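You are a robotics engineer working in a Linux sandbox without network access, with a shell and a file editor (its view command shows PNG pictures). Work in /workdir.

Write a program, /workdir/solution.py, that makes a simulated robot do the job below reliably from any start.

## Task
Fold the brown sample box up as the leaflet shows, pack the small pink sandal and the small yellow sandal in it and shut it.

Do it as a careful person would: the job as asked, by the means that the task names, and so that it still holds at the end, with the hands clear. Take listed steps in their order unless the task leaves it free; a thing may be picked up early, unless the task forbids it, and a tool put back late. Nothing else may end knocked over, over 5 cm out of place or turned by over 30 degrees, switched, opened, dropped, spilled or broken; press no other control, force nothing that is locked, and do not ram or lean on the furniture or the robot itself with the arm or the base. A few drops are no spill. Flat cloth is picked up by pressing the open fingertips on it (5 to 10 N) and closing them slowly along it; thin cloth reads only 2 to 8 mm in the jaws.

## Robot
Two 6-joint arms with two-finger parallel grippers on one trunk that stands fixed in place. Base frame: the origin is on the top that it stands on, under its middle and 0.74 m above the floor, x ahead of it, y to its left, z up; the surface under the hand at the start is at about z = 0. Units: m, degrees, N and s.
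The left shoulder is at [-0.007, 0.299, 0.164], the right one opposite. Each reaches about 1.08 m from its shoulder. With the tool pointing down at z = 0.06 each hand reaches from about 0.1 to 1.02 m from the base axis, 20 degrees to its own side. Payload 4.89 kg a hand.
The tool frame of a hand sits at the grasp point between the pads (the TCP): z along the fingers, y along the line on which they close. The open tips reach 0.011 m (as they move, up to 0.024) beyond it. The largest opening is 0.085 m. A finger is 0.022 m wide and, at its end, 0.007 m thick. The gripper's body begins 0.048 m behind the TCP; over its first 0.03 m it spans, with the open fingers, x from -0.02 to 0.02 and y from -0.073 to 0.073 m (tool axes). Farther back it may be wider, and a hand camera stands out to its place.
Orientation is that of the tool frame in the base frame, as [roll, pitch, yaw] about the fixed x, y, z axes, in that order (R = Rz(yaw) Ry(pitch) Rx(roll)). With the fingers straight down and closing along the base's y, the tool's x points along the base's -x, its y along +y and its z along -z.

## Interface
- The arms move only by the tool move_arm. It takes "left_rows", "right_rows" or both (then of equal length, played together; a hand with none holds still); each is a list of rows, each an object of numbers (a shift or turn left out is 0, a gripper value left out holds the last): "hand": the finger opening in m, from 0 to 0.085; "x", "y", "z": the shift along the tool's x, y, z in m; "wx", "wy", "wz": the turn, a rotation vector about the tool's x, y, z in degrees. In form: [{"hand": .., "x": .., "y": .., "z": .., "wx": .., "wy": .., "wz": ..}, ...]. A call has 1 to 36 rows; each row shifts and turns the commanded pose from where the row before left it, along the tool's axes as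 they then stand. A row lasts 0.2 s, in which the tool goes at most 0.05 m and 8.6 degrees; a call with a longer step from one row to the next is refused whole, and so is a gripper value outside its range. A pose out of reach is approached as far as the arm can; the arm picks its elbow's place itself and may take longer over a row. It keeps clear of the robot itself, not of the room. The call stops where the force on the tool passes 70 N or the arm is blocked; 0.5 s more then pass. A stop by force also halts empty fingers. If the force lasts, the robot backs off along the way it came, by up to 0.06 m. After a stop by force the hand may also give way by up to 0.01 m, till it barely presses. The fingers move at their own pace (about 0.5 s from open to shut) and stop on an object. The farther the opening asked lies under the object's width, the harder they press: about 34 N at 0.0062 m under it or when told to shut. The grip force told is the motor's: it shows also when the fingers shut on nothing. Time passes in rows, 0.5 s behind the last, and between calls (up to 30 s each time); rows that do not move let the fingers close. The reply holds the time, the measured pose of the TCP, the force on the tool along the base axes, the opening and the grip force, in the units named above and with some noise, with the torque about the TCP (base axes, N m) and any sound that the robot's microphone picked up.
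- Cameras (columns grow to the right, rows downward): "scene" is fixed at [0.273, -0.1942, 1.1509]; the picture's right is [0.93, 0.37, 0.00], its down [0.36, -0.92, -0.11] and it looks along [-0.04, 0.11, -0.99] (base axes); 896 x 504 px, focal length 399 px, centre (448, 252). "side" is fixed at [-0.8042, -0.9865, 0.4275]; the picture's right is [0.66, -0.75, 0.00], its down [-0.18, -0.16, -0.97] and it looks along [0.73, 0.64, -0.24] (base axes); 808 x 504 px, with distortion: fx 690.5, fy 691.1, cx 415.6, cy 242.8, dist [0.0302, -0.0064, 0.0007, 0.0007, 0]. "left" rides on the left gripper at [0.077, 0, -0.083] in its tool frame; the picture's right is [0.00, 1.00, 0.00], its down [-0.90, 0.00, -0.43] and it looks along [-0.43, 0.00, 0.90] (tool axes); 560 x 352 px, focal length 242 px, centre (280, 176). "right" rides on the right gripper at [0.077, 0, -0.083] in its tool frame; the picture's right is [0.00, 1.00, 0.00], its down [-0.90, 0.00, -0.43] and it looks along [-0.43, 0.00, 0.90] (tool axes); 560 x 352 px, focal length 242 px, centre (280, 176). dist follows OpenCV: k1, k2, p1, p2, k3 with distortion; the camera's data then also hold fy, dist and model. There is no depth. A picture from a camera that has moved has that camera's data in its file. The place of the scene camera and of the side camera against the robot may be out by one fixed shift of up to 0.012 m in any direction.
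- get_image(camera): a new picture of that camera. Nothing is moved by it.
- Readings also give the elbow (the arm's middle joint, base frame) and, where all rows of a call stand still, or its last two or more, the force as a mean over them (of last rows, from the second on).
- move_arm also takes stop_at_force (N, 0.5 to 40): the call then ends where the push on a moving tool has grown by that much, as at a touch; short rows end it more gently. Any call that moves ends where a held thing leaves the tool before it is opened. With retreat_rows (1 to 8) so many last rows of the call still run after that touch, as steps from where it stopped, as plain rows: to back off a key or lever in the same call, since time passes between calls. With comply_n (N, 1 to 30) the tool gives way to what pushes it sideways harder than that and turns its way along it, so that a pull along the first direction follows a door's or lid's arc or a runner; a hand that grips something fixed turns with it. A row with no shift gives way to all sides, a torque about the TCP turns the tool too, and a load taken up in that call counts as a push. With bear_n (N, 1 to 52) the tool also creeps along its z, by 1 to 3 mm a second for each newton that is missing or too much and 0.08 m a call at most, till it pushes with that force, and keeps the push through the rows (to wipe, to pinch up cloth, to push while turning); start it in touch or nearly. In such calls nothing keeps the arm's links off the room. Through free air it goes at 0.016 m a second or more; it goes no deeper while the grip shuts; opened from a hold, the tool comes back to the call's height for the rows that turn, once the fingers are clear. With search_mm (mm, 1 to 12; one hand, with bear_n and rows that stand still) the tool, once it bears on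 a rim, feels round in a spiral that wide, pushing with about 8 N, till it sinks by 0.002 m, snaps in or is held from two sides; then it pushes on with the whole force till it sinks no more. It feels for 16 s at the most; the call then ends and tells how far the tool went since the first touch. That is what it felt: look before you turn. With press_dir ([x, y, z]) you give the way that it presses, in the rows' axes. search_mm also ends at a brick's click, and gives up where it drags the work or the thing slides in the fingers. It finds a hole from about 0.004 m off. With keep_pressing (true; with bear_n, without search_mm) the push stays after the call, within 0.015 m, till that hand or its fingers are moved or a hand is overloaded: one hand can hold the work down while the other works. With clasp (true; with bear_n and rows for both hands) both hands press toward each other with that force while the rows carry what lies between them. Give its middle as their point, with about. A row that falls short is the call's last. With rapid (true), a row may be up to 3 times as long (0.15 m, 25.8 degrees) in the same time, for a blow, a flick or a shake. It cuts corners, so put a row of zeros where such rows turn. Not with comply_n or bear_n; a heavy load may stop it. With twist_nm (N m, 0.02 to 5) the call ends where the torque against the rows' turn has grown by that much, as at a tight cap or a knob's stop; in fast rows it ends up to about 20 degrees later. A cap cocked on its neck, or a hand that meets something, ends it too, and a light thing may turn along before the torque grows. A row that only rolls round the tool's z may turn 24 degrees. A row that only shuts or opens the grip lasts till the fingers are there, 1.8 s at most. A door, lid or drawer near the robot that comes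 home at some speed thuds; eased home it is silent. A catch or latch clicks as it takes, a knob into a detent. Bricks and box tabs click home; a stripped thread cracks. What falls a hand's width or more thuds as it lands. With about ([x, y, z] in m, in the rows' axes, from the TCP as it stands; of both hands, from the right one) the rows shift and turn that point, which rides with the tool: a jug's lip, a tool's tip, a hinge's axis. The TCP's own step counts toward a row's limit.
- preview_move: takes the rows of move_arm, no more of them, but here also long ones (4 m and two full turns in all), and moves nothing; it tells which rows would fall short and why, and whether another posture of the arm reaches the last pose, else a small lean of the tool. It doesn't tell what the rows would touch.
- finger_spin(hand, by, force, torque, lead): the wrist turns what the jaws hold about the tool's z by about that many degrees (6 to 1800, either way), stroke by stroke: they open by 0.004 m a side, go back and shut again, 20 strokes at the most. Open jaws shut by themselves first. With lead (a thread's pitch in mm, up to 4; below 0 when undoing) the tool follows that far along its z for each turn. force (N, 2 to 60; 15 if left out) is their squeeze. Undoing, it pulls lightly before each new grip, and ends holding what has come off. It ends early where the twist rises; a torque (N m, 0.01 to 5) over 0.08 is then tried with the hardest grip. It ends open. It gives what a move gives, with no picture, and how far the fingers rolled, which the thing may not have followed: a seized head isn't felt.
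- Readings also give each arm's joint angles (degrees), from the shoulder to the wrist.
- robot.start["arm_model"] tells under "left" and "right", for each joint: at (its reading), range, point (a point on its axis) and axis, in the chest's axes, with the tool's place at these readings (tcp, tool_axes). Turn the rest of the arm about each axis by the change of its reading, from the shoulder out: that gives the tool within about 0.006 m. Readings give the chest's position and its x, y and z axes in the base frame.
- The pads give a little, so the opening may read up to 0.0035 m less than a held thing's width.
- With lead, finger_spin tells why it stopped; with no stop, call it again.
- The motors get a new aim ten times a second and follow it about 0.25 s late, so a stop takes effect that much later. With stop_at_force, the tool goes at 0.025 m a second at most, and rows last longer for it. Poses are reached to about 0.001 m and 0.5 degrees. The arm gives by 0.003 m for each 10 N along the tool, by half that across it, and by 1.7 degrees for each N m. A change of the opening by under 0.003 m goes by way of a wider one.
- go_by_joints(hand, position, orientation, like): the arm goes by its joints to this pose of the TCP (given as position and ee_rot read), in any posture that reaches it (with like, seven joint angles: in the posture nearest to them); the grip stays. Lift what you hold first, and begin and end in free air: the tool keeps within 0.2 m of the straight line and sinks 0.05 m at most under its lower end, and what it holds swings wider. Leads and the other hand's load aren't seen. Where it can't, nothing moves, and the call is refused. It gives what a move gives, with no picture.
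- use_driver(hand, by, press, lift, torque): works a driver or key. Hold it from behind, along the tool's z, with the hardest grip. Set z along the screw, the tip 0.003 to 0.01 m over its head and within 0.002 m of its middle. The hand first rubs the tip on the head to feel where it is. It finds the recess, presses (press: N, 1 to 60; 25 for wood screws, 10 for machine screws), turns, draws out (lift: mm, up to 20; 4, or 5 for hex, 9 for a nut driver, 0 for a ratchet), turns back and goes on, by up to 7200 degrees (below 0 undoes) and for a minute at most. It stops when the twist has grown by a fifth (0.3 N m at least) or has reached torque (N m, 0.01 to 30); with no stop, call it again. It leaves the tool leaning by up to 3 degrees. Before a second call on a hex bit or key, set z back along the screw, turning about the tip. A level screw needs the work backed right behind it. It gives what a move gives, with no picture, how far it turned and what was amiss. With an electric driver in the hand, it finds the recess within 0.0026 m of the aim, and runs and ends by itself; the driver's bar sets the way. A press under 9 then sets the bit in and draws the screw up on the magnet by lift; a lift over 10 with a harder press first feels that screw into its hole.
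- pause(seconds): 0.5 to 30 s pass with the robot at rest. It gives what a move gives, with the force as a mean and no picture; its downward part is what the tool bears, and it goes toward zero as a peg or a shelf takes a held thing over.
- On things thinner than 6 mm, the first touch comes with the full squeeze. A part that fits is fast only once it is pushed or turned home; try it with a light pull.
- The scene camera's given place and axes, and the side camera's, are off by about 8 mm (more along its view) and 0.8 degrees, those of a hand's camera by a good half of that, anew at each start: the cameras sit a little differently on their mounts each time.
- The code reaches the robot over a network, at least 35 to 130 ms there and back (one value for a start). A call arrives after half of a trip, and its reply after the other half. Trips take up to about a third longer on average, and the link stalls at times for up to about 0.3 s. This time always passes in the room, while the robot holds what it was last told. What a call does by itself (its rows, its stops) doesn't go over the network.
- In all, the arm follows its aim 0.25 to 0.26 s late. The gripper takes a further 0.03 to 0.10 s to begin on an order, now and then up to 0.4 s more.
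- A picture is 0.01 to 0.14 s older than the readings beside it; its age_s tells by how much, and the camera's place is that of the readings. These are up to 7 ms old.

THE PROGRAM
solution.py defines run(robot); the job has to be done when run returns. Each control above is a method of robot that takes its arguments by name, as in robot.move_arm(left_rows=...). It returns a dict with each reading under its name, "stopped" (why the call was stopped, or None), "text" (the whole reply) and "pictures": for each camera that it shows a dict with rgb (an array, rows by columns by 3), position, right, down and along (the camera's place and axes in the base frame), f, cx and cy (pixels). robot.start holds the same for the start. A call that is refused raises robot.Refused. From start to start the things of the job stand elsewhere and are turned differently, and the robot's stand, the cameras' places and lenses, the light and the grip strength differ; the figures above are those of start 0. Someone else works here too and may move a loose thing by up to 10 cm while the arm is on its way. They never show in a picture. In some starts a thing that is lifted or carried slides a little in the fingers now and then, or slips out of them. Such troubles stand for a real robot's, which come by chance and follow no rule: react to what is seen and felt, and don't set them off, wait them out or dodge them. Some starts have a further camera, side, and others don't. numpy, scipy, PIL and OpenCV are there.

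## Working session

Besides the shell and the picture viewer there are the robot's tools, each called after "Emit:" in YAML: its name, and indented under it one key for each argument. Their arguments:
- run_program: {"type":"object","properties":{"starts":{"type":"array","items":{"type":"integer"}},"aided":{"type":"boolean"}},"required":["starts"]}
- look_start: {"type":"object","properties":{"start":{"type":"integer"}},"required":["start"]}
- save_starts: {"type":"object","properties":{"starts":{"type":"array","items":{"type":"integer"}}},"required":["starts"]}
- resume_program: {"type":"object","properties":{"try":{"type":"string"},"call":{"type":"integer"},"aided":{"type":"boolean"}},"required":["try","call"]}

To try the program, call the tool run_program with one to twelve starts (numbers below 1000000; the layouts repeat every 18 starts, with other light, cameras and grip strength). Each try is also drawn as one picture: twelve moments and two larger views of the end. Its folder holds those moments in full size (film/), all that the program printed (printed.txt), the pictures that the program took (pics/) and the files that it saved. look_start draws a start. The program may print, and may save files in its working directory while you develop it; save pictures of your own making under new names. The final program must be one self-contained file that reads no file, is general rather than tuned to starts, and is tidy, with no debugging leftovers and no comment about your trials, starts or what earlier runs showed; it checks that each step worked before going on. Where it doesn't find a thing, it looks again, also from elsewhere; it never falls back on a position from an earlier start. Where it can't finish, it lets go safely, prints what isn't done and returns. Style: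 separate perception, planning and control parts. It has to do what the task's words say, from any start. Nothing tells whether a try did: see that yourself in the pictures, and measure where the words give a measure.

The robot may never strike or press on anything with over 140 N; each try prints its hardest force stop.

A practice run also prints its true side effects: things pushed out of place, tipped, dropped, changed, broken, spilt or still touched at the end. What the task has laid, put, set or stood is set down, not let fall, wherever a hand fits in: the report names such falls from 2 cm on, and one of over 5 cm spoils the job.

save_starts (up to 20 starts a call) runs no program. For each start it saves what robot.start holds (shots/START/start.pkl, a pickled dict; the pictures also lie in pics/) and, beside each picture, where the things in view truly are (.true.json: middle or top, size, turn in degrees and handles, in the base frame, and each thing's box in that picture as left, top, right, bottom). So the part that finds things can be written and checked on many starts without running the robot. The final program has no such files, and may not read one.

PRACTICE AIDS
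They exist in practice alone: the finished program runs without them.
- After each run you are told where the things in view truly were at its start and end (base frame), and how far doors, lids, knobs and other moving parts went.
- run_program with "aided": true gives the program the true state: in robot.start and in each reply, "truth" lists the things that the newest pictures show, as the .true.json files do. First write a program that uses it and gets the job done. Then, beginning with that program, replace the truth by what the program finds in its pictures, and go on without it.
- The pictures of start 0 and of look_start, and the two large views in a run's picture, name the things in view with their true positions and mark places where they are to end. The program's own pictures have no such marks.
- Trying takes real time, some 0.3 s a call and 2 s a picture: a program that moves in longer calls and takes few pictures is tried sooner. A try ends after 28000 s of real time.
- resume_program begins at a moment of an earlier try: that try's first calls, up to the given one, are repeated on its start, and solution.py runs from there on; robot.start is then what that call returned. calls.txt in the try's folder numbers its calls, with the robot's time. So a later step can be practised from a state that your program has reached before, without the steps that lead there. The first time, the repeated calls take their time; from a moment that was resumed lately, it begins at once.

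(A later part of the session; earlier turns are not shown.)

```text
truly, parts that move: brown sample box left front ear turns from 90 (shut) to 0 (open) degrees: -0 at the start, -78.8 to 162.4 on the way, 89.6 at the end; brown sample box left side turns from 90 (shut) to 0 (open) degrees: 0 at the start, 0 to 161.5 on the way, 90.1 at the end; brown sample box lid flap turns from 90 (shut) to 0 (open) degrees: 0 at the start, -0.1 to 121.2 on the way, 85.6 at the end; brown sample box inner wall turns from 90 (shut) to 0 (open) degrees: -0 at the start, -0 to 126.3 on the way, 95.3 at the end; brown sample box wall top turns from 90 (shut) to 0 (open) degrees: -0 at the start, -0.5 to 84 on the way, 84 at the end; brown sample box front wall turns from 90 (shut) to 0 (open) degrees: -0 at the start, -5.7 to 90.6 on the way, 89.5 at the end; brown sample box left lid wing turns from 90 (shut) to 0 (open) degrees: 0 at the start, 0 to 172 on the way, 90 at the end; brown sample box back wall turns from 90 (shut) to 0 (open) degrees: -0 at the start, -10.2 to 90.5 on the way, 88 at the end
Trouble with the step 'roll the front wall in': the left hand was stopped (stopped in row 3 (right hand): the force on the tool passed its limit at 70 N (the readings are from after the stop); the commanded pose is now the measured one)
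The box is folded, packed and shut.

start 93: the program ran to its end; ended at 633 s after 373 calls; force stops 0; side effects: none; picture: runs/103_start93/film.png
truly, at the start (base frame, m): brown sample box middle [0.137, -0.218, 0.002], turned 159.0 degrees; small pink sandal middle [0.102, 0.17, 0.015], turned -8.0 degrees; brown sample box inside top [0.136, -0.22, 0.003], turned 159.0 degrees; small yellow sandal middle [0.138, 0.055, 0.015], turned -23.0 degrees; grey t-shirt middle [0.43, -0.019, 0.047]; folded teal t-shirt middle [0.467, -0.724, 0.029], turned -89.0 degrees; folded teal t-shirt middle [0.484, -0.719, 0.009], turned -91.0 degrees; brown sample box left lid wing middle [0.167, -0.476, 0.002], turned to 0.0 degrees (shut 90.0, open 0.0); brown sample box left front ear middle [0.299, -0.159, 0.002], turned to -0.0 degrees (shut 90.0, open 0.0); jewel stud middle [0.438, 0.234, 0.022], turned 0.0 degrees; brown sample box left back ear middle [0.219, -0.37, 0.002], turned to 0.0 degrees (shut 90.0, open 0.0); blue t-shirt middle [0.125, -0.739, 0.047]; box leaflet middle [0.645, -0.304, 0.133], turned -92.0 degrees; brown sample box inner wall middle [0.201, -0.05, 0.002], turned to -0.0 degrees (shut 90.0, open 0.0); bent shank middle [0.257, 0.212, 0.035], turned 0.0 degrees; brown sample box wall top middle [0.189, -0.08, 0.002], turned to -0.0 degrees (shut 90.0, open 0.0)
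truly, at the end (base frame, m): brown sample box middle [0.191, -0.13, 0.002], turned -143.0 degrees; small pink sandal middle [0.166, -0.153, 0.018], turned 128.0 degrees; small yellow sandal middle [0.22, -0.11, 0.018], turned 126.0 degrees; brown sample box wall top middle [0.141, -0.063, 0.06], turned to 80.9 degrees (shut 90.0, open 0.0); brown sample box lid middle [0.195, -0.135, 0.057], turned to 93.5 degrees (shut 90.0, open 0.0); brown sample box back wall middle [0.243, -0.2, 0.031], turned to 87.9 degrees (shut 90.0, open 0.0); brown sample box front wall middle [0.139, -0.06, 0.031], turned to 89.6 degrees (shut 90.0, open 0.0); brown sample box inner wall middle [0.143, -0.066, 0.032], turned to 98.3 degrees (shut 90.0, open 0.0); brown sample box lid flap middle [0.146, -0.069, 0.031], turned to 86.4 degrees (shut 90.0, open 0.0); brown sample box left back ear middle [0.299, -0.153, 0.03], turned to 89.5 degrees (shut 90.0, open 0.0); brown sample box left front ear middle [0.199, -0.02, 0.03], turned to 89.6 degrees (shut 90.0, open 0.0); brown sample box left lid wing middle [0.271, -0.075, 0.035], turned to 90.5 degrees (shut 90.0, open 0.0); brown sample box right back ear middle [0.183, -0.24, 0.031], turned to 89.8 degrees (shut 90.0, open 0.0); brown sample box left side middle [0.272, -0.069, 0.031], turned to 90.3 degrees (shut 90.0, open 0.0); brown sample box right front ear middle [0.083, -0.106, 0.031], turned to 89.6 degrees (shut 90.0, open 0.0); brown sample box right lid wing middle [0.116, -0.19, 0.035], turned to 92.0 degrees (shut 90.0, open 0.0)
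truly, parts that move: brown sample box left lid wing turns from 90 (shut) to 0 (open) degrees: 0 at the start, 0 to 172 on the way, 90.5 at the end; brown sample box left front ear turns from 90 (shut) to 0 (open) degrees: -0 at the start, -78.9 to 160.3 on the way, 89.6 at the end; brown sample box left back ear turns from 90 (shut) to 0 (open) degrees: 0 at the start, -78.9 to 159.6 on the way, 89.5 at the end; brown sample box inner wall turns from 90 (shut) to 0 (open) degrees: -0 at the start, -0 to 126.2 on the way, 98.3 at the end; brown sample box wall top turns from 90 (shut) to 0 (open) degrees: -0 at the start, -0.5 to 81 on the way, 80.9 at the end; brown sample box left side turns from 90 (shut) to 0 (open) degrees: 0 at the start, 0 to 161.8 on the way, 90.3 at the end; brown sample box front wall turns from 90 (shut) to 0 (open) degrees: -0 at the start, -5.4 to 90.5 on the way, 89.6 at the end; brown sample box back wall turns from 90 (shut) to 0 (open) degrees: -0 at the start, -4 to 90.5 on the way, 87.9 at the end
The box is folded, packed and shut.

start 81: the program ran to its end; ended at 699 s after 403 calls; force stops 0; side effects: none; picture: runs/103_start81/film.png
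truly, at the start (base frame, m): brown sample box middle [0.098, -0.214, 0.002], turned -147.0 degrees; small pink sandal middle [0.143, 0.131, 0.015], turned 178.0 degrees; brown sample box inside top [0.099, -0.215, 0.003], turned -147.0 degrees; small yellow sandal middle [0.21, 0.025, 0.015], turned -12.0 degrees; grey t-shirt middle [0.43, -0.019, 0.047]; folded teal t-shirt middle [0.467, -0.724, 0.029], turned -89.0 degrees; folded teal t-shirt middle [0.484, -0.719, 0.009], turned -91.0 degrees; brown sample box lid flap middle [0.28, -0.492, 0.002], turned to 0.0 degrees (shut 90.0, open 0.0); jewel stud middle [0.438, 0.234, 0.022], turned 0.0 degrees; box leaflet middle [0.61, -0.319, 0.133], turned -93.0 degrees; brown sample box left lid wing middle [0.324, -0.341, 0.002], turned to 0.0 degrees (shut 90.0, open 0.0); brown sample box lid middle [0.222, -0.403, 0.002], turned to 0.0 degrees (shut 90.0, open 0.0); tall silver strap middle [0.47, 0.302, 0.034], turned 0.0 degrees; bent shank middle [0.257, 0.212, 0.035], turned 0.0 degrees; blue t-shirt middle [0.125, -0.739, 0.047]; low glitter strap middle [0.524, 0.302, 0.025], turned 0.0 degrees
truly, at the end (base frame, m): brown sample box middle [0.191, -0.129, 0.002], turned -143.0 degrees; small pink sandal middle [0.165, -0.151, 0.018], turned 128.0 degrees; brown sample box inside top [0.192, -0.13, 0.003], turned -143.0 degrees; small yellow sandal middle [0.219, -0.112, 0.018], turned -51.0 degrees; brown sample box wall top middle [0.141, -0.062, 0.06], turned to 79.9 degrees (shut 90.0, open 0.0); brown sample box lid middle [0.195, -0.134, 0.058], turned to 93.3 degrees (shut 90.0, open 0.0); brown sample box back wall middle [0.244, -0.199, 0.031], turned to 87.9 degrees (shut 90.0, open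 0.0); brown sample box front wall middle [0.139, -0.06, 0.031], turned to 89.6 degrees (shut 90.0, open 0.0); brown sample box inner wall middle [0.143, -0.065, 0.032], turned to 99.3 degrees (shut 90.0, open 0.0); brown sample box left back ear middle [0.299, -0.152, 0.03], turned to 89.6 degrees (shut 90.0, open 0.0); brown sample box lid flap middle [0.146, -0.069, 0.032], turned to 86.6 degrees (shut 90.0, open 0.0); brown sample box left front ear middle [0.198, -0.019, 0.03], turned to 89.6 degrees (shut 90.0, open 0.0); brown sample box left lid wing middle [0.271, -0.074, 0.035], turned to 90.1 degrees (shut 90.0, open 0.0); brown sample box left side middle [0.272, -0.068, 0.031], turned to 90.2 degrees (shut 90.0, open 0.0); brown sample box right lid wing middle [0.117, -0.19, 0.035], turned to 92.5 degrees (shut 90.0, open 0.0); brown sample box right side middle [0.11, -0.19, 0.031], turned to 89.5 degrees (shut 90.0, open 0.0)
truly, parts that move: brown sample box lid flap turns from 90 (shut) to 0 (open) degrees: 0 at the start, -0.1 to 122.3 on the way, 86.6 at the end; brown sample box left lid wing turns from 90 (shut) to 0 (open) degrees: 0 at the start, 0 to 172 on the way, 90.1 at the end; brown sample box lid turns from 90 (shut) to 0 (open) degrees: 0 at the start, -0.3 to 93.3 on the way, 93.3 at the end; brown sample box front wall turns from 90 (shut) to 0 (open) degrees: -0 at the start, -4.7 to 90.5 on the way, 89.6 at the end; brown sample box left side turns from 90 (shut) to 0 (open) degrees: 0 at the start, 0 to 161.7 on the way, 90.2 at the end; brown sample box wall top turns from 90 (shut) to 0 (open) degrees: -0 at the start, -0.6 to 80.9 on the way, 79.9 at the end; brown sample box left front ear turns from 90 (shut) to 0 (open)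 degrees: -0 at the start, -78.8 to 160.7 on the way, 89.6 at the end; brown sample box back wall turns from 90 (shut) to 0 (open) degrees: -0 at the start, -4 to 90.5 on the way, 87.9 at the end
The box is folded, packed and shut.

start 84: the program ran to its end; ended at 639 s after 393 calls; force stops 0; side effects: none; picture: runs/103_start84/film.png
truly, at the start (base frame, m): brown sample box middle [0.148, -0.155, 0.002], turned -176.0 degrees; small pink sandal middle [0.216, 0.194, 0.015], turned 172.0 degrees; brown sample box inside top [0.148, -0.157, 0.003], turned -176.0 degrees; small yellow sandal middle [0.211, 0.113, 0.015], turned 2.0 degrees; box leaflet middle [0.638, -0.274, 0.133], turned -90.0 degrees; grey t-shirt middle [0.43, 0.031, 0.047]; brown sample box left back ear middle [0.287, -0.257, 0.002], turned to 0.0 degrees (shut 90.0, open 0.0); brown sample box left lid wing middle [0.285, -0.375, 0.002], turned to 0.0 degrees (shut 90.0, open 0.0); jewel stud middle [0.438, 0.284, 0.022], turned 0.0 degrees; low glitter strap middle [0.524, 0.352, 0.025], turned 0.0 degrees; tall silver strap middle [0.47, 0.352, 0.034], turned 0.0 degrees; brown sample box left side middle [0.279, -0.145, 0.002], turned to 0.0 degrees (shut 90.0, open 0.0); bent shank middle [0.258, 0.262, 0.035], turned 0.0 degrees; padded heel pin middle [0.498, 0.436, 0.033], turned 0.0 degrees; brown sample box left front ear middle [0.27, -0.033, 0.002], turned to -0.0 degrees (shut 90.0, open 0.0); folded teal t-shirt middle [0.467, -0.674, 0.029], turned -89.0 degrees
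truly, at the end (base frame, m): brown sample box middle [0.19, -0.13, 0.002], turned -142.0 degrees; small pink sandal middle [0.22, -0.109, 0.018], turned 127.0 degrees; brown sample box inside top [0.191, -0.131, 0.003], turned -142.0 degrees; small yellow sandal middle [0.164, -0.147, 0.018], turned 126.0 degrees; brown sample box wall top middle [0.139, -0.064, 0.06], turned to 80.3 degrees (shut 90.0, open 0.0); brown sample box lid middle [0.195, -0.135, 0.058], turned to 92.8 degrees (shut 90.0, open 0.0); brown sample box back wall middle [0.244, -0.199, 0.031], turned to 87.9 degrees (shut 90.0, open 0.0); brown sample box front wall middle [0.137, -0.061, 0.031], turned to 89.6 degrees (shut 90.0, open 0.0); brown sample box inner wall middle [0.141, -0.067, 0.032], turned to 98.9 degrees (shut 90.0, open 0.0); brown sample box lid flap middle [0.144, -0.07, 0.033], turned to 87.0 degrees (shut 90.0, open 0.0); brown sample box left back ear middle [0.298, -0.151, 0.03], turned to 90.2 degrees (shut 90.0, open 0.0); brown sample box left front ear middle [0.196, -0.02, 0.03], turned to 89.6 degrees (shut 90.0, open 0.0); brown sample box left lid wing middle [0.27, -0.073, 0.036], turned to 88.9 degrees (shut 90.0, open 0.0); brown sample box right back ear middle [0.184, -0.239, 0.031], turned to 90.6 degrees (shut 90.0, open 0.0); brown sample box right front ear middle [0.082, -0.108, 0.031], turned to 89.6 degrees (shut 90.0, open 0.0); brown sample box left side middle [0.27, -0.068, 0.031], turned to 90.4 degrees (shut 90.0, open 0.0)
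truly, parts that move: brown sample box left back ear turns from 90 (shut) to 0 (open) degrees: 0 at the start, -78.8 to 159.3 on the way, 90.2 at the end; brown sample box left lid wing turns from 90 (shut) to 0 (open) degrees: 0 at the start, 0 to 172 on the way, 88.9 at the end; brown sample box left side turns from 90 (shut) to 0 (open) degrees: 0 at the start, 0 to 161.5 on the way, 90.4 at the end; brown sample box left front ear turns from 90 (shut) to 0 (open) degrees: -0 at the start, -78.8 to 162.2 on the way, 89.6 at the end; brown sample box back wall turns from 90 (shut) to 0 (open) degrees: -0 at the start, -8.7 to 90.5 on the way, 87.9 at the end; brown sample box front wall turns from 90 (shut) to 0 (open) degrees: -0 at the start, -5.4 to 90.5 on the way, 89.6 at the end; brown sample box wall top turns from 90 (shut) to 0 (open) degrees: -0 at the start, -0.6 to 80.7 on the way, 80.3 at the end; brown sample box right side turns from 90 (shut) to 0 (open) degrees: 0 at the start, 0 to 162.2 on the way, 88.8 at the end
The box is folded, packed and shut.

start 103: the program ran to its end; ended at 666 s after 385 calls; force stops 0; side effects: none; picture: runs/103_start103/film.png
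truly, at the start (base frame, m): brown sample box middle [0.231, -0.195, 0.002], turned -179.0 degrees; small pink sandal middle [0.104, 0.17, 0.015], turned -73.0 degrees; brown sample box inside top [0.231, -0.197, 0.004], turned -179.0 degrees; small yellow sandal middle [0.133, 0.05, 0.015], turned 0.0 degrees; grey t-shirt middle [0.43, -0.019, 0.048]; brown sample box left lid wing middle [0.354, -0.424, 0.002], turned to -0.0 degrees (shut 90.0, open 0.0); brown sample box left back ear middle [0.363, -0.306, 0.002], turned to 0.2 degrees (shut 90.0, open 0.0); brown sample box lid middle [0.234, -0.422, 0.002], turned to 0.1 degrees (shut 90.0, open 0.0); brown sample box lid flap middle [0.235, -0.528, 0.002], turned to -0.0 degrees (shut 90.0, open 0.0); box leaflet middle [0.627, -0.297, 0.133], turned -85.0 degrees; jewel stud middle [0.438, 0.234, 0.022], turned 0.0 degrees; brown sample box left front ear middle [0.36, -0.081, 0.003], turned to 0.4 degrees (shut 90.0, open 0.0); brown sample box back wall middle [0.232, -0.311, 0.002], turned to 0.2 degrees (shut 90.0, open 0.0); low glitter strap middle [0.524, 0.302, 0.025], turned 0.0 degrees; tall silver strap middle [0.47, 0.302, 0.034], turned 0.0 degrees; folded teal t-shirt middle [0.467, -0.724, 0.029], turned -89.0 degrees
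truly, at the end (base frame, m): brown sample box middle [0.191, -0.128, 0.002], turned -144.0 degrees; small pink sandal middle [0.22, -0.109, 0.018], turned 125.0 degrees; brown sample box inside top [0.192, -0.13, 0.003], turned -144.0 degrees; small yellow sandal middle [0.163, -0.148, 0.018], turned 127.0 degrees; brown sample box wall top middle [0.142, -0.061, 0.06], turned to 80.8 degrees (shut 90.0, open 0.0); brown sample box lid middle [0.195, -0.134, 0.058], turned to 93.1 degrees (shut 90.0, open 0.0); brown sample box back wall middle [0.243, -0.199, 0.031], turned to 87.9 degrees (shut 90.0, open 0.0); brown sample box front wall middle [0.14, -0.058, 0.031], turned to 89.6 degrees (shut 90.0, open 0.0); brown sample box inner wall middle [0.144, -0.064, 0.032], turned to 98.4 degrees (shut 90.0, open 0.0); brown sample box lid flap middle [0.147, -0.067, 0.032], turned to 86.8 degrees (shut 90.0, open 0.0); brown sample box left back ear middle [0.298, -0.153, 0.03], turned to 89.5 degrees (shut 90.0, open 0.0); brown sample box left front ear middle [0.2, -0.018, 0.03], turned to 89.6 degrees (shut 90.0, open 0.0); brown sample box left lid wing middle [0.272, -0.074, 0.035], turned to 89.8 degrees (shut 90.0, open 0.0); brown sample box left side middle [0.273, -0.068, 0.031], turned to 90.2 degrees (shut 90.0, open 0.0); brown sample box right front ear middle [0.083, -0.104, 0.031], turned to 89.6 degrees (shut 90.0, open 0.0); brown sample box right back ear middle [0.182, -0.238, 0.031], turned to 89.7 degrees (shut 90.0, open 0.0)
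truly, parts that move: brown sample box left lid wing turns from 90 (shut) to 0 (open) degrees: -0 at the start, -0 to 172 on the way, 89.8 at the end; brown sample box left back ear turns from 90 (shut) to 0 (open) degrees: 0.2 at the start, -78.9 to 159.2 on the way, 89.5 at the end; brown sample box lid turns from 90 (shut) to 0 (open) degrees: 0.1 at the start, -0.5 to 93.1 on the way, 93.1 at the end; brown sample box lid flap turns from 90 (shut) to 0 (open) degrees: -0 at the start, -0.1 to 123.4 on the way, 86.8 at the end; brown sample box left front ear turns from 90 (shut) to 0 (open) degrees: 0.4 at the start, -78.8 to 160.2 on the way, 89.6 at the end; brown sample box back wall turns from 90 (shut) to 0 (open) degrees: 0.2 at the start, -3.7 to 90.5 on the way, 87.9 at the end; brown sample box front wall turns from 90 (shut) to 0 (open) degrees: 0.3 at the start, -5.5 to 90.5 on the way, 89.6 at the end; brown sample box left side turns from 90 (shut) to 0 (open) degrees: 0 at the start, 0 to 161.7 on the way, 90.2 at the end
The box is folded, packed and shut.

start 79: the program ran to its end; ended at 752 s after 427 calls; force stops 0; side effects: none; picture: runs/103_start79/film.png
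truly, at the start (base frame, m): brown sample box middle [0.176, -0.203, 0.002], turned -170.0 degrees; small pink sandal middle [0.091, 0.222, 0.015], turned -2.0 degrees; brown sample box inside top [0.176, -0.204, 0.003], turned -170.0 degrees; small yellow sandal middle [0.113, 0.09, 0.015], turned -78.0 degrees; box leaflet middle [0.627, -0.3, 0.133], turned -92.0 degrees; brown sample box left back ear middle [0.324, -0.291, 0.002], turned to 0.0 degrees (shut 90.0, open 0.0); brown sample box left lid wing middle [0.334, -0.408, 0.002], turned to 0.0 degrees (shut 90.0, open 0.0); brown sample box left side middle [0.304, -0.18, 0.002], turned to 0.0 degrees (shut 90.0, open 0.0); grey t-shirt middle [0.43, -0.019, 0.047]; jewel stud middle [0.438, 0.234, 0.022], turned 0.0 degrees; low glitter strap middle [0.524, 0.302, 0.025], turned 0.0 degrees; brown sample box left front ear middle [0.284, -0.069, 0.002], turned to -0.0 degrees (shut 90.0, open 0.0); tall silver strap middle [0.47, 0.302, 0.034], turned 0.0 degrees; brown sample box back wall middle [0.196, -0.317, 0.002], turned to -0.0 degrees (shut 90.0, open 0.0); brown sample box lid middle [0.215, -0.426, 0.002], turned to 0.0 degrees (shut 90.0, open 0.0); padded heel pin middle [0.498, 0.386, 0.033], turned 0.0 degrees
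truly, at the end (base frame, m): brown sample box middle [0.189, -0.131, 0.002], turned -142.0 degrees; brown sample box inside top [0.19, -0.132, 0.003], turned -142.0 degrees; brown sample box wall top middle [0.138, -0.064, 0.06], turned to 80.9 degrees (shut 90.0, open 0.0); brown sample box lid middle [0.194, -0.136, 0.057], turned to 93.8 degrees (shut 90.0, open 0.0); brown sample box back wall middle [0.243, -0.2, 0.031], turned to 87.9 degrees (shut 90.0, open 0.0); brown sample box front wall middle [0.136, -0.062, 0.031], turned to 89.6 degrees (shut 90.0, open 0.0); brown sample box inner wall middle [0.141, -0.067, 0.032], turned to 98.3 degrees (shut 90.0, open 0.0); brown sample box left back ear middle [0.297, -0.153, 0.031], turned to 89.5 degrees (shut 90.0, open 0.0); brown sample box lid flap middle [0.143, -0.071, 0.03], turned to 86.0 degrees (shut 90.0, open 0.0); brown sample box left front ear middle [0.196, -0.021, 0.031], turned to 89.6 degrees (shut 90.0, open 0.0); brown sample box left lid wing middle [0.269, -0.075, 0.034], turned to 89.6 degrees (shut 90.0, open 0.0); brown sample box left side middle [0.27, -0.069, 0.031], turned to 90.0 degrees (shut 90.0, open 0.0); brown sample box right lid wing middle [0.116, -0.193, 0.034], turned to 91.9 degrees (shut 90.0, open 0.0); brown sample box right side middle [0.109, -0.193, 0.031], turned to 89.6 degrees (shut 90.0, open 0.0); grey t-shirt middle [0.43, -0.019, 0.047]; bent shank middle [0.258, 0.212, 0.035], turned 0.0 degrees
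truly, parts that move: brown sample box left back ear turns from 90 (shut) to 0 (open) degrees: 0 at the start, -78.5 to 159.7 on the way, 89.5 at the end; brown sample box left lid wing turns from 90 (shut) to 0 (open) degrees: 0 at the start, 0 to 172 on the way, 89.6 at the end; brown sample box left side turns from 90 (shut) to 0 (open) degrees: 0 at the start, 0 to 161.4 on the way, 90 at the end; brown sample box left front ear turns from 90 (shut) to 0 (open) degrees: -0 at the start, -78.6 to 160.6 on the way, 89.6 at the end; brown sample box back wall turns from 90 (shut) to 0 (open) degrees: -0 at the start, -5 to 90.5 on the way, 87.9 at the end; brown sample box lid turns from 90 (shut) to 0 (open) degrees: 0 at the start, -0.6 to 93.8 on the way, 93.8 at the end; brown sample box front wall turns from 90 (shut) to 0 (open) degrees: -0 at the start, -5.2 to 90.5 on the way, 89.6 at the end; brown sample box wall top turns from 90 (shut) to 0 (open) degrees: -0 at the start, -0.6 to 81.7 on the way, 80.9 at the end
Trouble with the step 'fold the left side up': the left hand was stopped (stopped in row 12 (left hand): the force on the tool changed by as much as was asked; the commanded pose now lies on the row's line, as far along as the tool got)
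The box is folded, packed and shut.

start 80: the program ran to its end; ended at 768 s after 482 calls; force stops 0; side effects: yellow sample was dropped, not set down; small yellow sandal was let fall 9 cm into its place; picture: runs/103_start80/film.png
truly, at the start (base frame, m): brown sample box middle [0.115, -0.206, 0.002], turned -178.0 degrees; small pink sandal middle [0.103, 0.128, 0.015], turned -9.0 degrees; brown sample box inside top [0.115, -0.208, 0.003], turned -178.0 degrees; small yellow sandal middle [0.133, 0.05, 0.015], turned 0.0 degrees; grey t-shirt middle [0.43, -0.019, 0.047]; brown sample box left lid wing middle [0.243, -0.431, 0.002], turned to 0.0 degrees (shut 90.0, open 0.0); brown sample box left back ear middle [0.25, -0.314, 0.002], turned to 0.0 degrees (shut 90.0, open 0.0); box leaflet middle [0.627, -0.323, 0.133], turned -89.0 degrees; folded teal t-shirt middle [0.467, -0.724, 0.029], turned -89.0 degrees; folded teal t-shirt middle [0.484, -0.719, 0.009], turned -91.0 degrees; brown sample box left front ear middle [0.241, -0.089, 0.002], turned to -0.0 degrees (shut 90.0, open 0.0); brown sample box lid flap middle [0.127, -0.538, 0.002], turned to 0.0 degrees (shut 90.0, open 0.0); brown sample box lid middle [0.123, -0.432, 0.002], turned to 0.0 degrees (shut 90.0, open 0.0); brown sample box left side middle [0.246, -0.201, 0.002], turned to 0.0 degrees (shut 90.0, open 0.0); brown sample box back wall middle [0.119, -0.322, 0.002], turned to -0.0 degrees (shut 90.0, open 0.0); bent shank middle [0.257, 0.212, 0.035], turned 0.0 degrees
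truly, at the end (base frame, m): brown sample box middle [0.188, -0.131, 0.002], turned -143.0 degrees; small pink sandal middle [0.214, -0.11, 0.018], turned 127.0 degrees; brown sample box inside top [0.189, -0.132, 0.003], turned -143.0 degrees; small yellow sandal middle [0.18, 0.164, 0.024], turned 120.0 degrees; brown sample box wall top middle [0.138, -0.064, 0.06], turned to 79.7 degrees (shut 90.0, open 0.0); brown sample box left front ear middle [0.195, -0.021, 0.03], turned to 89.6 degrees (shut 90.0, open 0.0); brown sample box front wall middle [0.136, -0.061, 0.031], turned to 89.6 degrees (shut 90.0, open 0.0); brown sample box inner wall middle [0.14, -0.067, 0.032], turned to 99.5 degrees (shut 90.0, open 0.0); bent shank middle [0.257, 0.212, 0.035], turned 0.0 degrees; right footbed middle [0.311, 0.294, 0.033], turned 0.0 degrees; brown sample box right front ear middle [0.08, -0.108, 0.031], turned to 89.6 degrees (shut 90.0, open 0.0); right slotted sole middle [0.311, 0.405, 0.033], turned 0.0 degrees; brown sample box left side middle [0.269, -0.07, 0.031], turned to 90.3 degrees (shut 90.0, open 0.0); tall silver strap middle [0.47, 0.302, 0.034], turned 0.0 degrees; jewel stud middle [0.438, 0.234, 0.022], turned 0.0 degrees; padded heel pin middle [0.498, 0.386, 0.033], turned 0.0 degrees
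truly, parts that move: brown sample box left lid wing turns from 90 (shut) to 0 (open) degrees: 0 at the start, 0 to 172 on the way, 90.6 at the end; brown sample box left back ear turns from 90 (shut) to 0 (open) degrees: 0 at the start, -78.8 to 160.2 on the way, 93.4 at the end; brown sample box left front ear turns from 90 (shut) to 0 (open) degrees: -0 at the start, -78.8 to 159.9 on the way, 89.6 at the end; brown sample box lid flap turns from 90 (shut) to 0 (open) degrees: 0 at the start, -0.2 to 118.6 on the way, 60.5 at the end; brown sample box lid turns from 90 (shut) to 0 (open) degrees: 0 at the start, -0.2 to 13.9 on the way, 2.7 at the end; brown sample box left side turns from 90 (shut) to 0 (open) degrees: 0 at the start, 0 to 161.5 on the way, 90.3 at the end; brown sample box back wall turns from 90 (shut) to 0 (open) degrees: -0 at the start, -3.6 to 86.5 on the way, 33.9 at the end; brown sample box front wall turns from 90 (shut) to 0 (open) degrees: -0 at the start, -4 to 90.5 on the way, 89.6 at the end
Trouble with the step 'pack the yellow sandal': the jaws missed the yellow sandal or lost it
Trouble with the step 'pack the yellow sandal': the jaws missed the yellow sandal or lost it
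Trouble with the step 'pack the yellow sandal': the yellow sandal isn't where it was
Trouble with the step 'pack the yellow sandal': the jaws missed the yellow sandal or lost it
Trouble with the step 'pack the yellow sandal': the yellow sandal isn't where it was
Trouble with the step 'pack the yellow sandal': the right hand was stopped (stopped in row 10 (right hand): the force on the tool changed by as much as was asked; the commanded pose now lies on the row's line, as far along as the tool got)
Trouble with the step 'pack the yellow sandal': the yellow sandal isn't where it was
Trouble with the step 'pack the yellow sandal': the yellow sandal isn't where it was
Not done: pack the yellow sandal, and the steps after it.

start 82: the program ran to its end; ended at 659 s after 376 calls; force stops 0; side effects: none; picture: runs/103_start82/film.png
truly, at the start (base frame, m): brown sample box middle [0.09, -0.188, 0.002], turned -179.0 degrees; small pink sandal middle [0.02, 0.171, 0.015], turned -126.0 degrees; brown sample box inside top [0.09, -0.19, 0.003], turned -179.0 degrees; small yellow sandal middle [0.133, 0.05, 0.015], turned 0.0 degrees; grey t-shirt middle [0.43, -0.019, 0.047]; folded teal t-shirt middle [0.467, -0.724, 0.029], turned -89.0 degrees; folded teal t-shirt middle [0.484, -0.719, 0.009], turned -91.0 degrees; box leaflet middle [0.645, -0.289, 0.133], turned -91.0 degrees; brown sample box left front ear middle [0.218, -0.073, 0.002], turned to -0.0 degrees (shut 90.0, open 0.0); jewel stud middle [0.438, 0.234, 0.022], turned 0.0 degrees; brown sample box left side middle [0.22, -0.186, 0.002], turned to 0.0 degrees (shut 90.0, open 0.0); tall silver strap middle [0.47, 0.302, 0.034], turned 0.0 degrees; low glitter strap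 middle [0.524, 0.302, 0.025], turned 0.0 degrees; brown sample box left back ear middle [0.222, -0.298, 0.002], turned to 0.0 degrees (shut 90.0, open 0.0); brown sample box left lid wing middle [0.213, -0.416, 0.002], turned to 0.0 degrees (shut 90.0, open 0.0)
truly, at the end (base frame, m): brown sample box middle [0.19, -0.131, 0.002], turned -143.0 degrees; small pink sandal middle [0.216, -0.113, 0.018], turned 127.0 degrees; small yellow sandal middle [0.164, -0.154, 0.018], turned -54.0 degrees; brown sample box wall top middle [0.14, -0.064, 0.06], turned to 82.0 degrees (shut 90.0, open 0.0); brown sample box lid middle [0.194, -0.137, 0.059], turned to 92.8 degrees (shut 90.0, open 0.0); brown sample box back wall middle [0.242, -0.202, 0.031], turned to 87.9 degrees (shut 90.0, open 0.0); brown sample box front wall middle [0.138, -0.062, 0.031], turned to 89.6 degrees (shut 90.0, open 0.0); brown sample box inner wall middle [0.142, -0.067, 0.032], turned to 97.2 degrees (shut 90.0, open 0.0); brown sample box lid flap middle [0.145, -0.071, 0.033], turned to 87.1 degrees (shut 90.0, open 0.0); brown sample box left back ear middle [0.298, -0.155, 0.031], turned to 89.5 degrees (shut 90.0, open 0.0); brown sample box left front ear middle [0.198, -0.021, 0.031], turned to 89.6 degrees (shut 90.0, open 0.0); brown sample box left lid wing middle [0.27, -0.077, 0.036], turned to 90.5 degrees (shut 90.0, open 0.0); brown sample box right back ear middle [0.182, -0.241, 0.031], turned to 89.7 degrees (shut 90.0, open 0.0); brown sample box right front ear middle [0.082, -0.108, 0.031], turned to 89.6 degrees (shut 90.0, open 0.0); brown sample box left side middle [0.272, -0.071, 0.031], turned to 89.7 degrees (shut 90.0, open 0.0); brown sample box right lid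 wing middle [0.115, -0.192, 0.036], turned to 92.5 degrees (shut 90.0, open 0.0)
truly, parts that move: brown sample box left front ear turns from 90 (shut) to 0 (open) degrees: -0 at the start, -78.8 to 160 on the way, 89.6 at the end; brown sample box left side turns from 90 (shut) to 0 (open) degrees: 0 at the start, 0 to 161.6 on the way, 89.7 at the end; brown sample box left back ear turns from 90 (shut) to 0 (open) degrees: 0 at the start, -78.9 to 160.1 on the way, 89.5 at the end; brown sample box left lid wing turns from 90 (shut) to 0 (open) degrees: 0 at the start, 0 to 172 on the way, 90.5 at the end; brown sample box front wall turns from 90 (shut) to 0 (open) degrees: -0 at the start, -5.3 to 90.6 on the way, 89.6 at the end; brown sample box wall top turns from 90 (shut) to 0 (open) degrees: -0 at the start, -0.6 to 82.1 on the way, 82 at the end; brown sample box inner wall turns from 90 (shut) to 0 (open) degrees: -0 at the start, -0 to 129.3 on the way, 97.2 at the end; brown sample box right side turns from 90 (shut) to 0 (open) degrees: 0 at the start, 0 to 162.1 on the way, 88.9 at the end
The box is folded, packed and shut.

start 88: the program ran to its end; ended at 747 s after 419 calls; force stops 0; side effects: none; picture: runs/103_start88/film.png
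truly, at the start (base frame, m): brown sample box middle [0.077, -0.189, 0.002], turned 169.0 degrees; small pink sandal middle [0.054, 0.188, 0.015], turned -176.0 degrees; brown sample box inside top [0.077, -0.191, 0.003], turned 169.0 degrees; small yellow sandal middle [0.171, 0.072, 0.015], turned -11.0 degrees; grey t-shirt middle [0.43, -0.019, 0.047]; blue t-shirt middle [0.125, -0.739, 0.047]; folded teal t-shirt middle [0.467, -0.724, 0.029], turned -89.0 degrees; folded teal t-shirt middle [0.484, -0.719, 0.009], turned -91.0 degrees; box leaflet middle [0.622, -0.329, 0.133], turned -89.0 degrees; brown sample box left front ear middle [0.227, -0.105, 0.002], turned to -0.0 degrees (shut 90.0, open 0.0); jewel stud middle [0.438, 0.234, 0.022], turned 0.0 degrees; bent shank middle [0.257, 0.212, 0.035], turned 0.0 degrees; brown sample box left side middle [0.205, -0.215, 0.002], turned to 0.0 degrees (shut 90.0, open 0.0); tall silver strap middle [0.47, 0.302, 0.034], turned 0.0 degrees; low glitter strap middle [0.524, 0.302, 0.025], turned 0.0 degrees; brown sample box inner wall middle [0.112, -0.013, 0.002], turned to -0.0 degrees (shut 90.0, open 0.0)
truly, at the end (base frame, m): brown sample box middle [0.19, -0.133, 0.002], turned -143.0 degrees; small pink sandal middle [0.218, -0.114, 0.018], turned 126.0 degrees; brown sample box inside top [0.191, -0.134, 0.003], turned -143.0 degrees; small yellow sandal middle [0.161, -0.157, 0.018], turned -53.0 degrees; brown sample box wall top middle [0.14, -0.066, 0.06], turned to 81.9 degrees (shut 90.0, open 0.0); brown sample box lid middle [0.194, -0.138, 0.057], turned to 93.7 degrees (shut 90.0, open 0.0); brown sample box front wall middle [0.138, -0.064, 0.031], turned to 89.6 degrees (shut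 90.0, open 0.0); brown sample box inner wall middle [0.142, -0.069, 0.032], turned to 97.3 degrees (shut 90.0, open 0.0); brown sample box back wall middle [0.243, -0.203, 0.031], turned to 87.9 degrees (shut 90.0, open 0.0); brown sample box lid flap middle [0.145, -0.073, 0.03], turned to 86.1 degrees (shut 90.0, open 0.0); brown sample box left back ear middle [0.298, -0.156, 0.031], turned to 89.5 degrees (shut 90.0, open 0.0); brown sample box left front ear middle [0.198, -0.023, 0.031], turned to 89.6 degrees (shut 90.0, open 0.0); brown sample box left lid wing middle [0.27, -0.078, 0.034], turned to 90.3 degrees (shut 90.0, open 0.0); brown sample box left side middle [0.271, -0.072, 0.031], turned to 89.8 degrees (shut 90.0, open 0.0); brown sample box right front ear middle [0.082, -0.11, 0.031], turned to 89.6 degrees (shut 90.0, open 0.0); brown sample box right back ear middle [0.183, -0.243, 0.031], turned to 89.7 degrees (shut 90.0, open 0.0)
truly, parts that move: brown sample box left front ear turns from 90 (shut) to 0 (open) degrees: -0 at the start, -76.8 to 162.4 on the way, 89.6 at the end; brown sample box left side turns from 90 (shut) to 0 (open) degrees: 0 at the start, 0 to 160.9 on the way, 89.8 at the end; brown sample box inner wall turns from 90 (shut) to 0 (open) degrees: -0 at the start, -0 to 125.7 on the way, 97.3 at the end; brown sample box front wall turns from 90 (shut) to 0 (open) degrees: -0 at the start, -4.9 to 90.5 on the way, 89.6 at the end; brown sample box wall top turns from 90 (shut) to 0 (open) degrees: -0 at the start, -0.6 to 81.9 on the way, 81.9 at the end; brown sample box right side turns from 90 (shut) to 0 (open) degrees: -0 at the start, -0 to 162.4 on the way, 88.8 at the end; brown sample box back wall turns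 from 90 (shut) to 0 (open) degrees: -0 at the start, -8.4 to 90.5 on the way, 87.9 at the end; brown sample box right front ear turns from 90 (shut) to 0 (open) degrees: -0 at the start, -78.8 to 159.4 on the way, 89.6 at the end
The box is folded, packed and shut.

start 90: the program ran to its end; ended at 616 s after 367 calls; force stops 0; side effects: none; picture: runs/103_start90/film.png
truly, at the start (base frame, m): brown sample box middle [0.153, -0.208, 0.002], turned -178.0 degrees; small pink sandal middle [0.058, 0.243, 0.015], turned 25.0 degrees; brown sample box inside top [0.153, -0.21, 0.003], turned -178.0 degrees; small yellow sandal middle [0.193, 0.066, 0.015], turned -149.0 degrees; grey t-shirt middle [0.43, -0.019, 0.047]; folded teal t-shirt middle [0.467, -0.724, 0.029], turned -89.0 degrees; folded teal t-shirt middle [0.484, -0.719, 0.009], turned -91.0 degrees; box leaflet middle [0.609, -0.33, 0.133], turned -93.0 degrees; jewel stud middle [0.438, 0.234, 0.022], turned 0.0 degrees; brown sample box left lid wing middle [0.28, -0.434, 0.002], turned to 0.0 degrees (shut 90.0, open 0.0); low glitter strap middle [0.524, 0.302, 0.025], turned 0.0 degrees; tall silver strap middle [0.47, 0.302, 0.034], turned 0.0 degrees; brown sample box left front ear middle [0.28, -0.092, 0.002], turned to -0.0 degrees (shut 90.0, open 0.0)
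truly, at the end (base frame, m): brown sample box middle [0.19, -0.13, 0.002], turned -144.0 degrees; small pink sandal middle [0.22, -0.112, 0.018], turned -54.0 degrees; brown sample box inside top [0.191, -0.131, 0.003], turned -144.0 degrees; small yellow sandal middle [0.162, -0.149, 0.018], turned 127.0 degrees; brown sample box wall top middle [0.14, -0.063, 0.06], turned to 82.5 degrees (shut 90.0, open 0.0); brown sample box lid middle [0.194, -0.136, 0.059], turned to 92.8 degrees (shut 90.0, open 0.0); brown sample box back wall middle [0.242, -0.201, 0.031], turned to 87.9 degrees (shut 90.0, open 0.0); brown sample box front wall middle [0.138, -0.06, 0.031], turned to 89.6 degrees (shut 90.0, open 0.0); brown sample box inner wall middle [0.143, -0.066, 0.032], turned to 96.7 degrees (shut 90.0, open 0.0); brown sample box lid flap middle [0.145, -0.07, 0.033], turned to 87.1 degrees (shut 90.0, open 0.0); brown sample box left back ear middle [0.297, -0.155, 0.03], turned to 89.5 degrees (shut 90.0, open 0.0); brown sample box left front ear middle [0.198, -0.02, 0.03], turned to 89.6 degrees (shut 90.0, open 0.0); brown sample box left lid wing middle [0.27, -0.076, 0.036], turned to 90.7 degrees (shut 90.0, open 0.0); brown sample box right back ear middle [0.181, -0.24, 0.031], turned to 89.7 degrees (shut 90.0, open 0.0); brown sample box left side middle [0.271, -0.07, 0.031], turned to 90.3 degrees (shut 90.0, open 0.0); brown sample box right front ear middle [0.082, -0.106, 0.031], turned to 89.6 degrees (shut 90.0, open 0.0)
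truly, parts that move: brown sample box left lid wing turns from 90 (shut) to 0 (open) degrees: 0 at the start, 0 to 172 on the way, 90.7 at the end; brown sample box left front ear turns from 90 (shut) to 0 (open) degrees: -0 at the start, -78.8 to 161.1 on the way, 89.6 at the end; brown sample box front wall turns from 90 (shut) to 0 (open) degrees: -0 at the start, -4.6 to 90.5 on the way, 89.6 at the end; brown sample box wall top turns from 90 (shut) to 0 (open) degrees: -0 at the start, -0.6 to 83.2 on the way, 82.5 at the end; brown sample box left side turns from 90 (shut) to 0 (open) degrees: 0 at the start, 0 to 161.6 on the way, 90.3 at the end; brown sample box right side turns from 90 (shut) to 0 (open) degrees: 0 at the start, 0 to 162.1 on the way, 88.9 at the end; brown sample box inner wall turns from 90 (shut) to 0 (open) degrees: -0 at the start, -0 to 129.9 on the way, 96.7 at the end; brown sample box back wall turns from 90 (shut) to 0 (open) degrees: -0 at the start, -4.6 to 90.5 on the way, 87.9 at the end
The box is folded, packed and shut.
```

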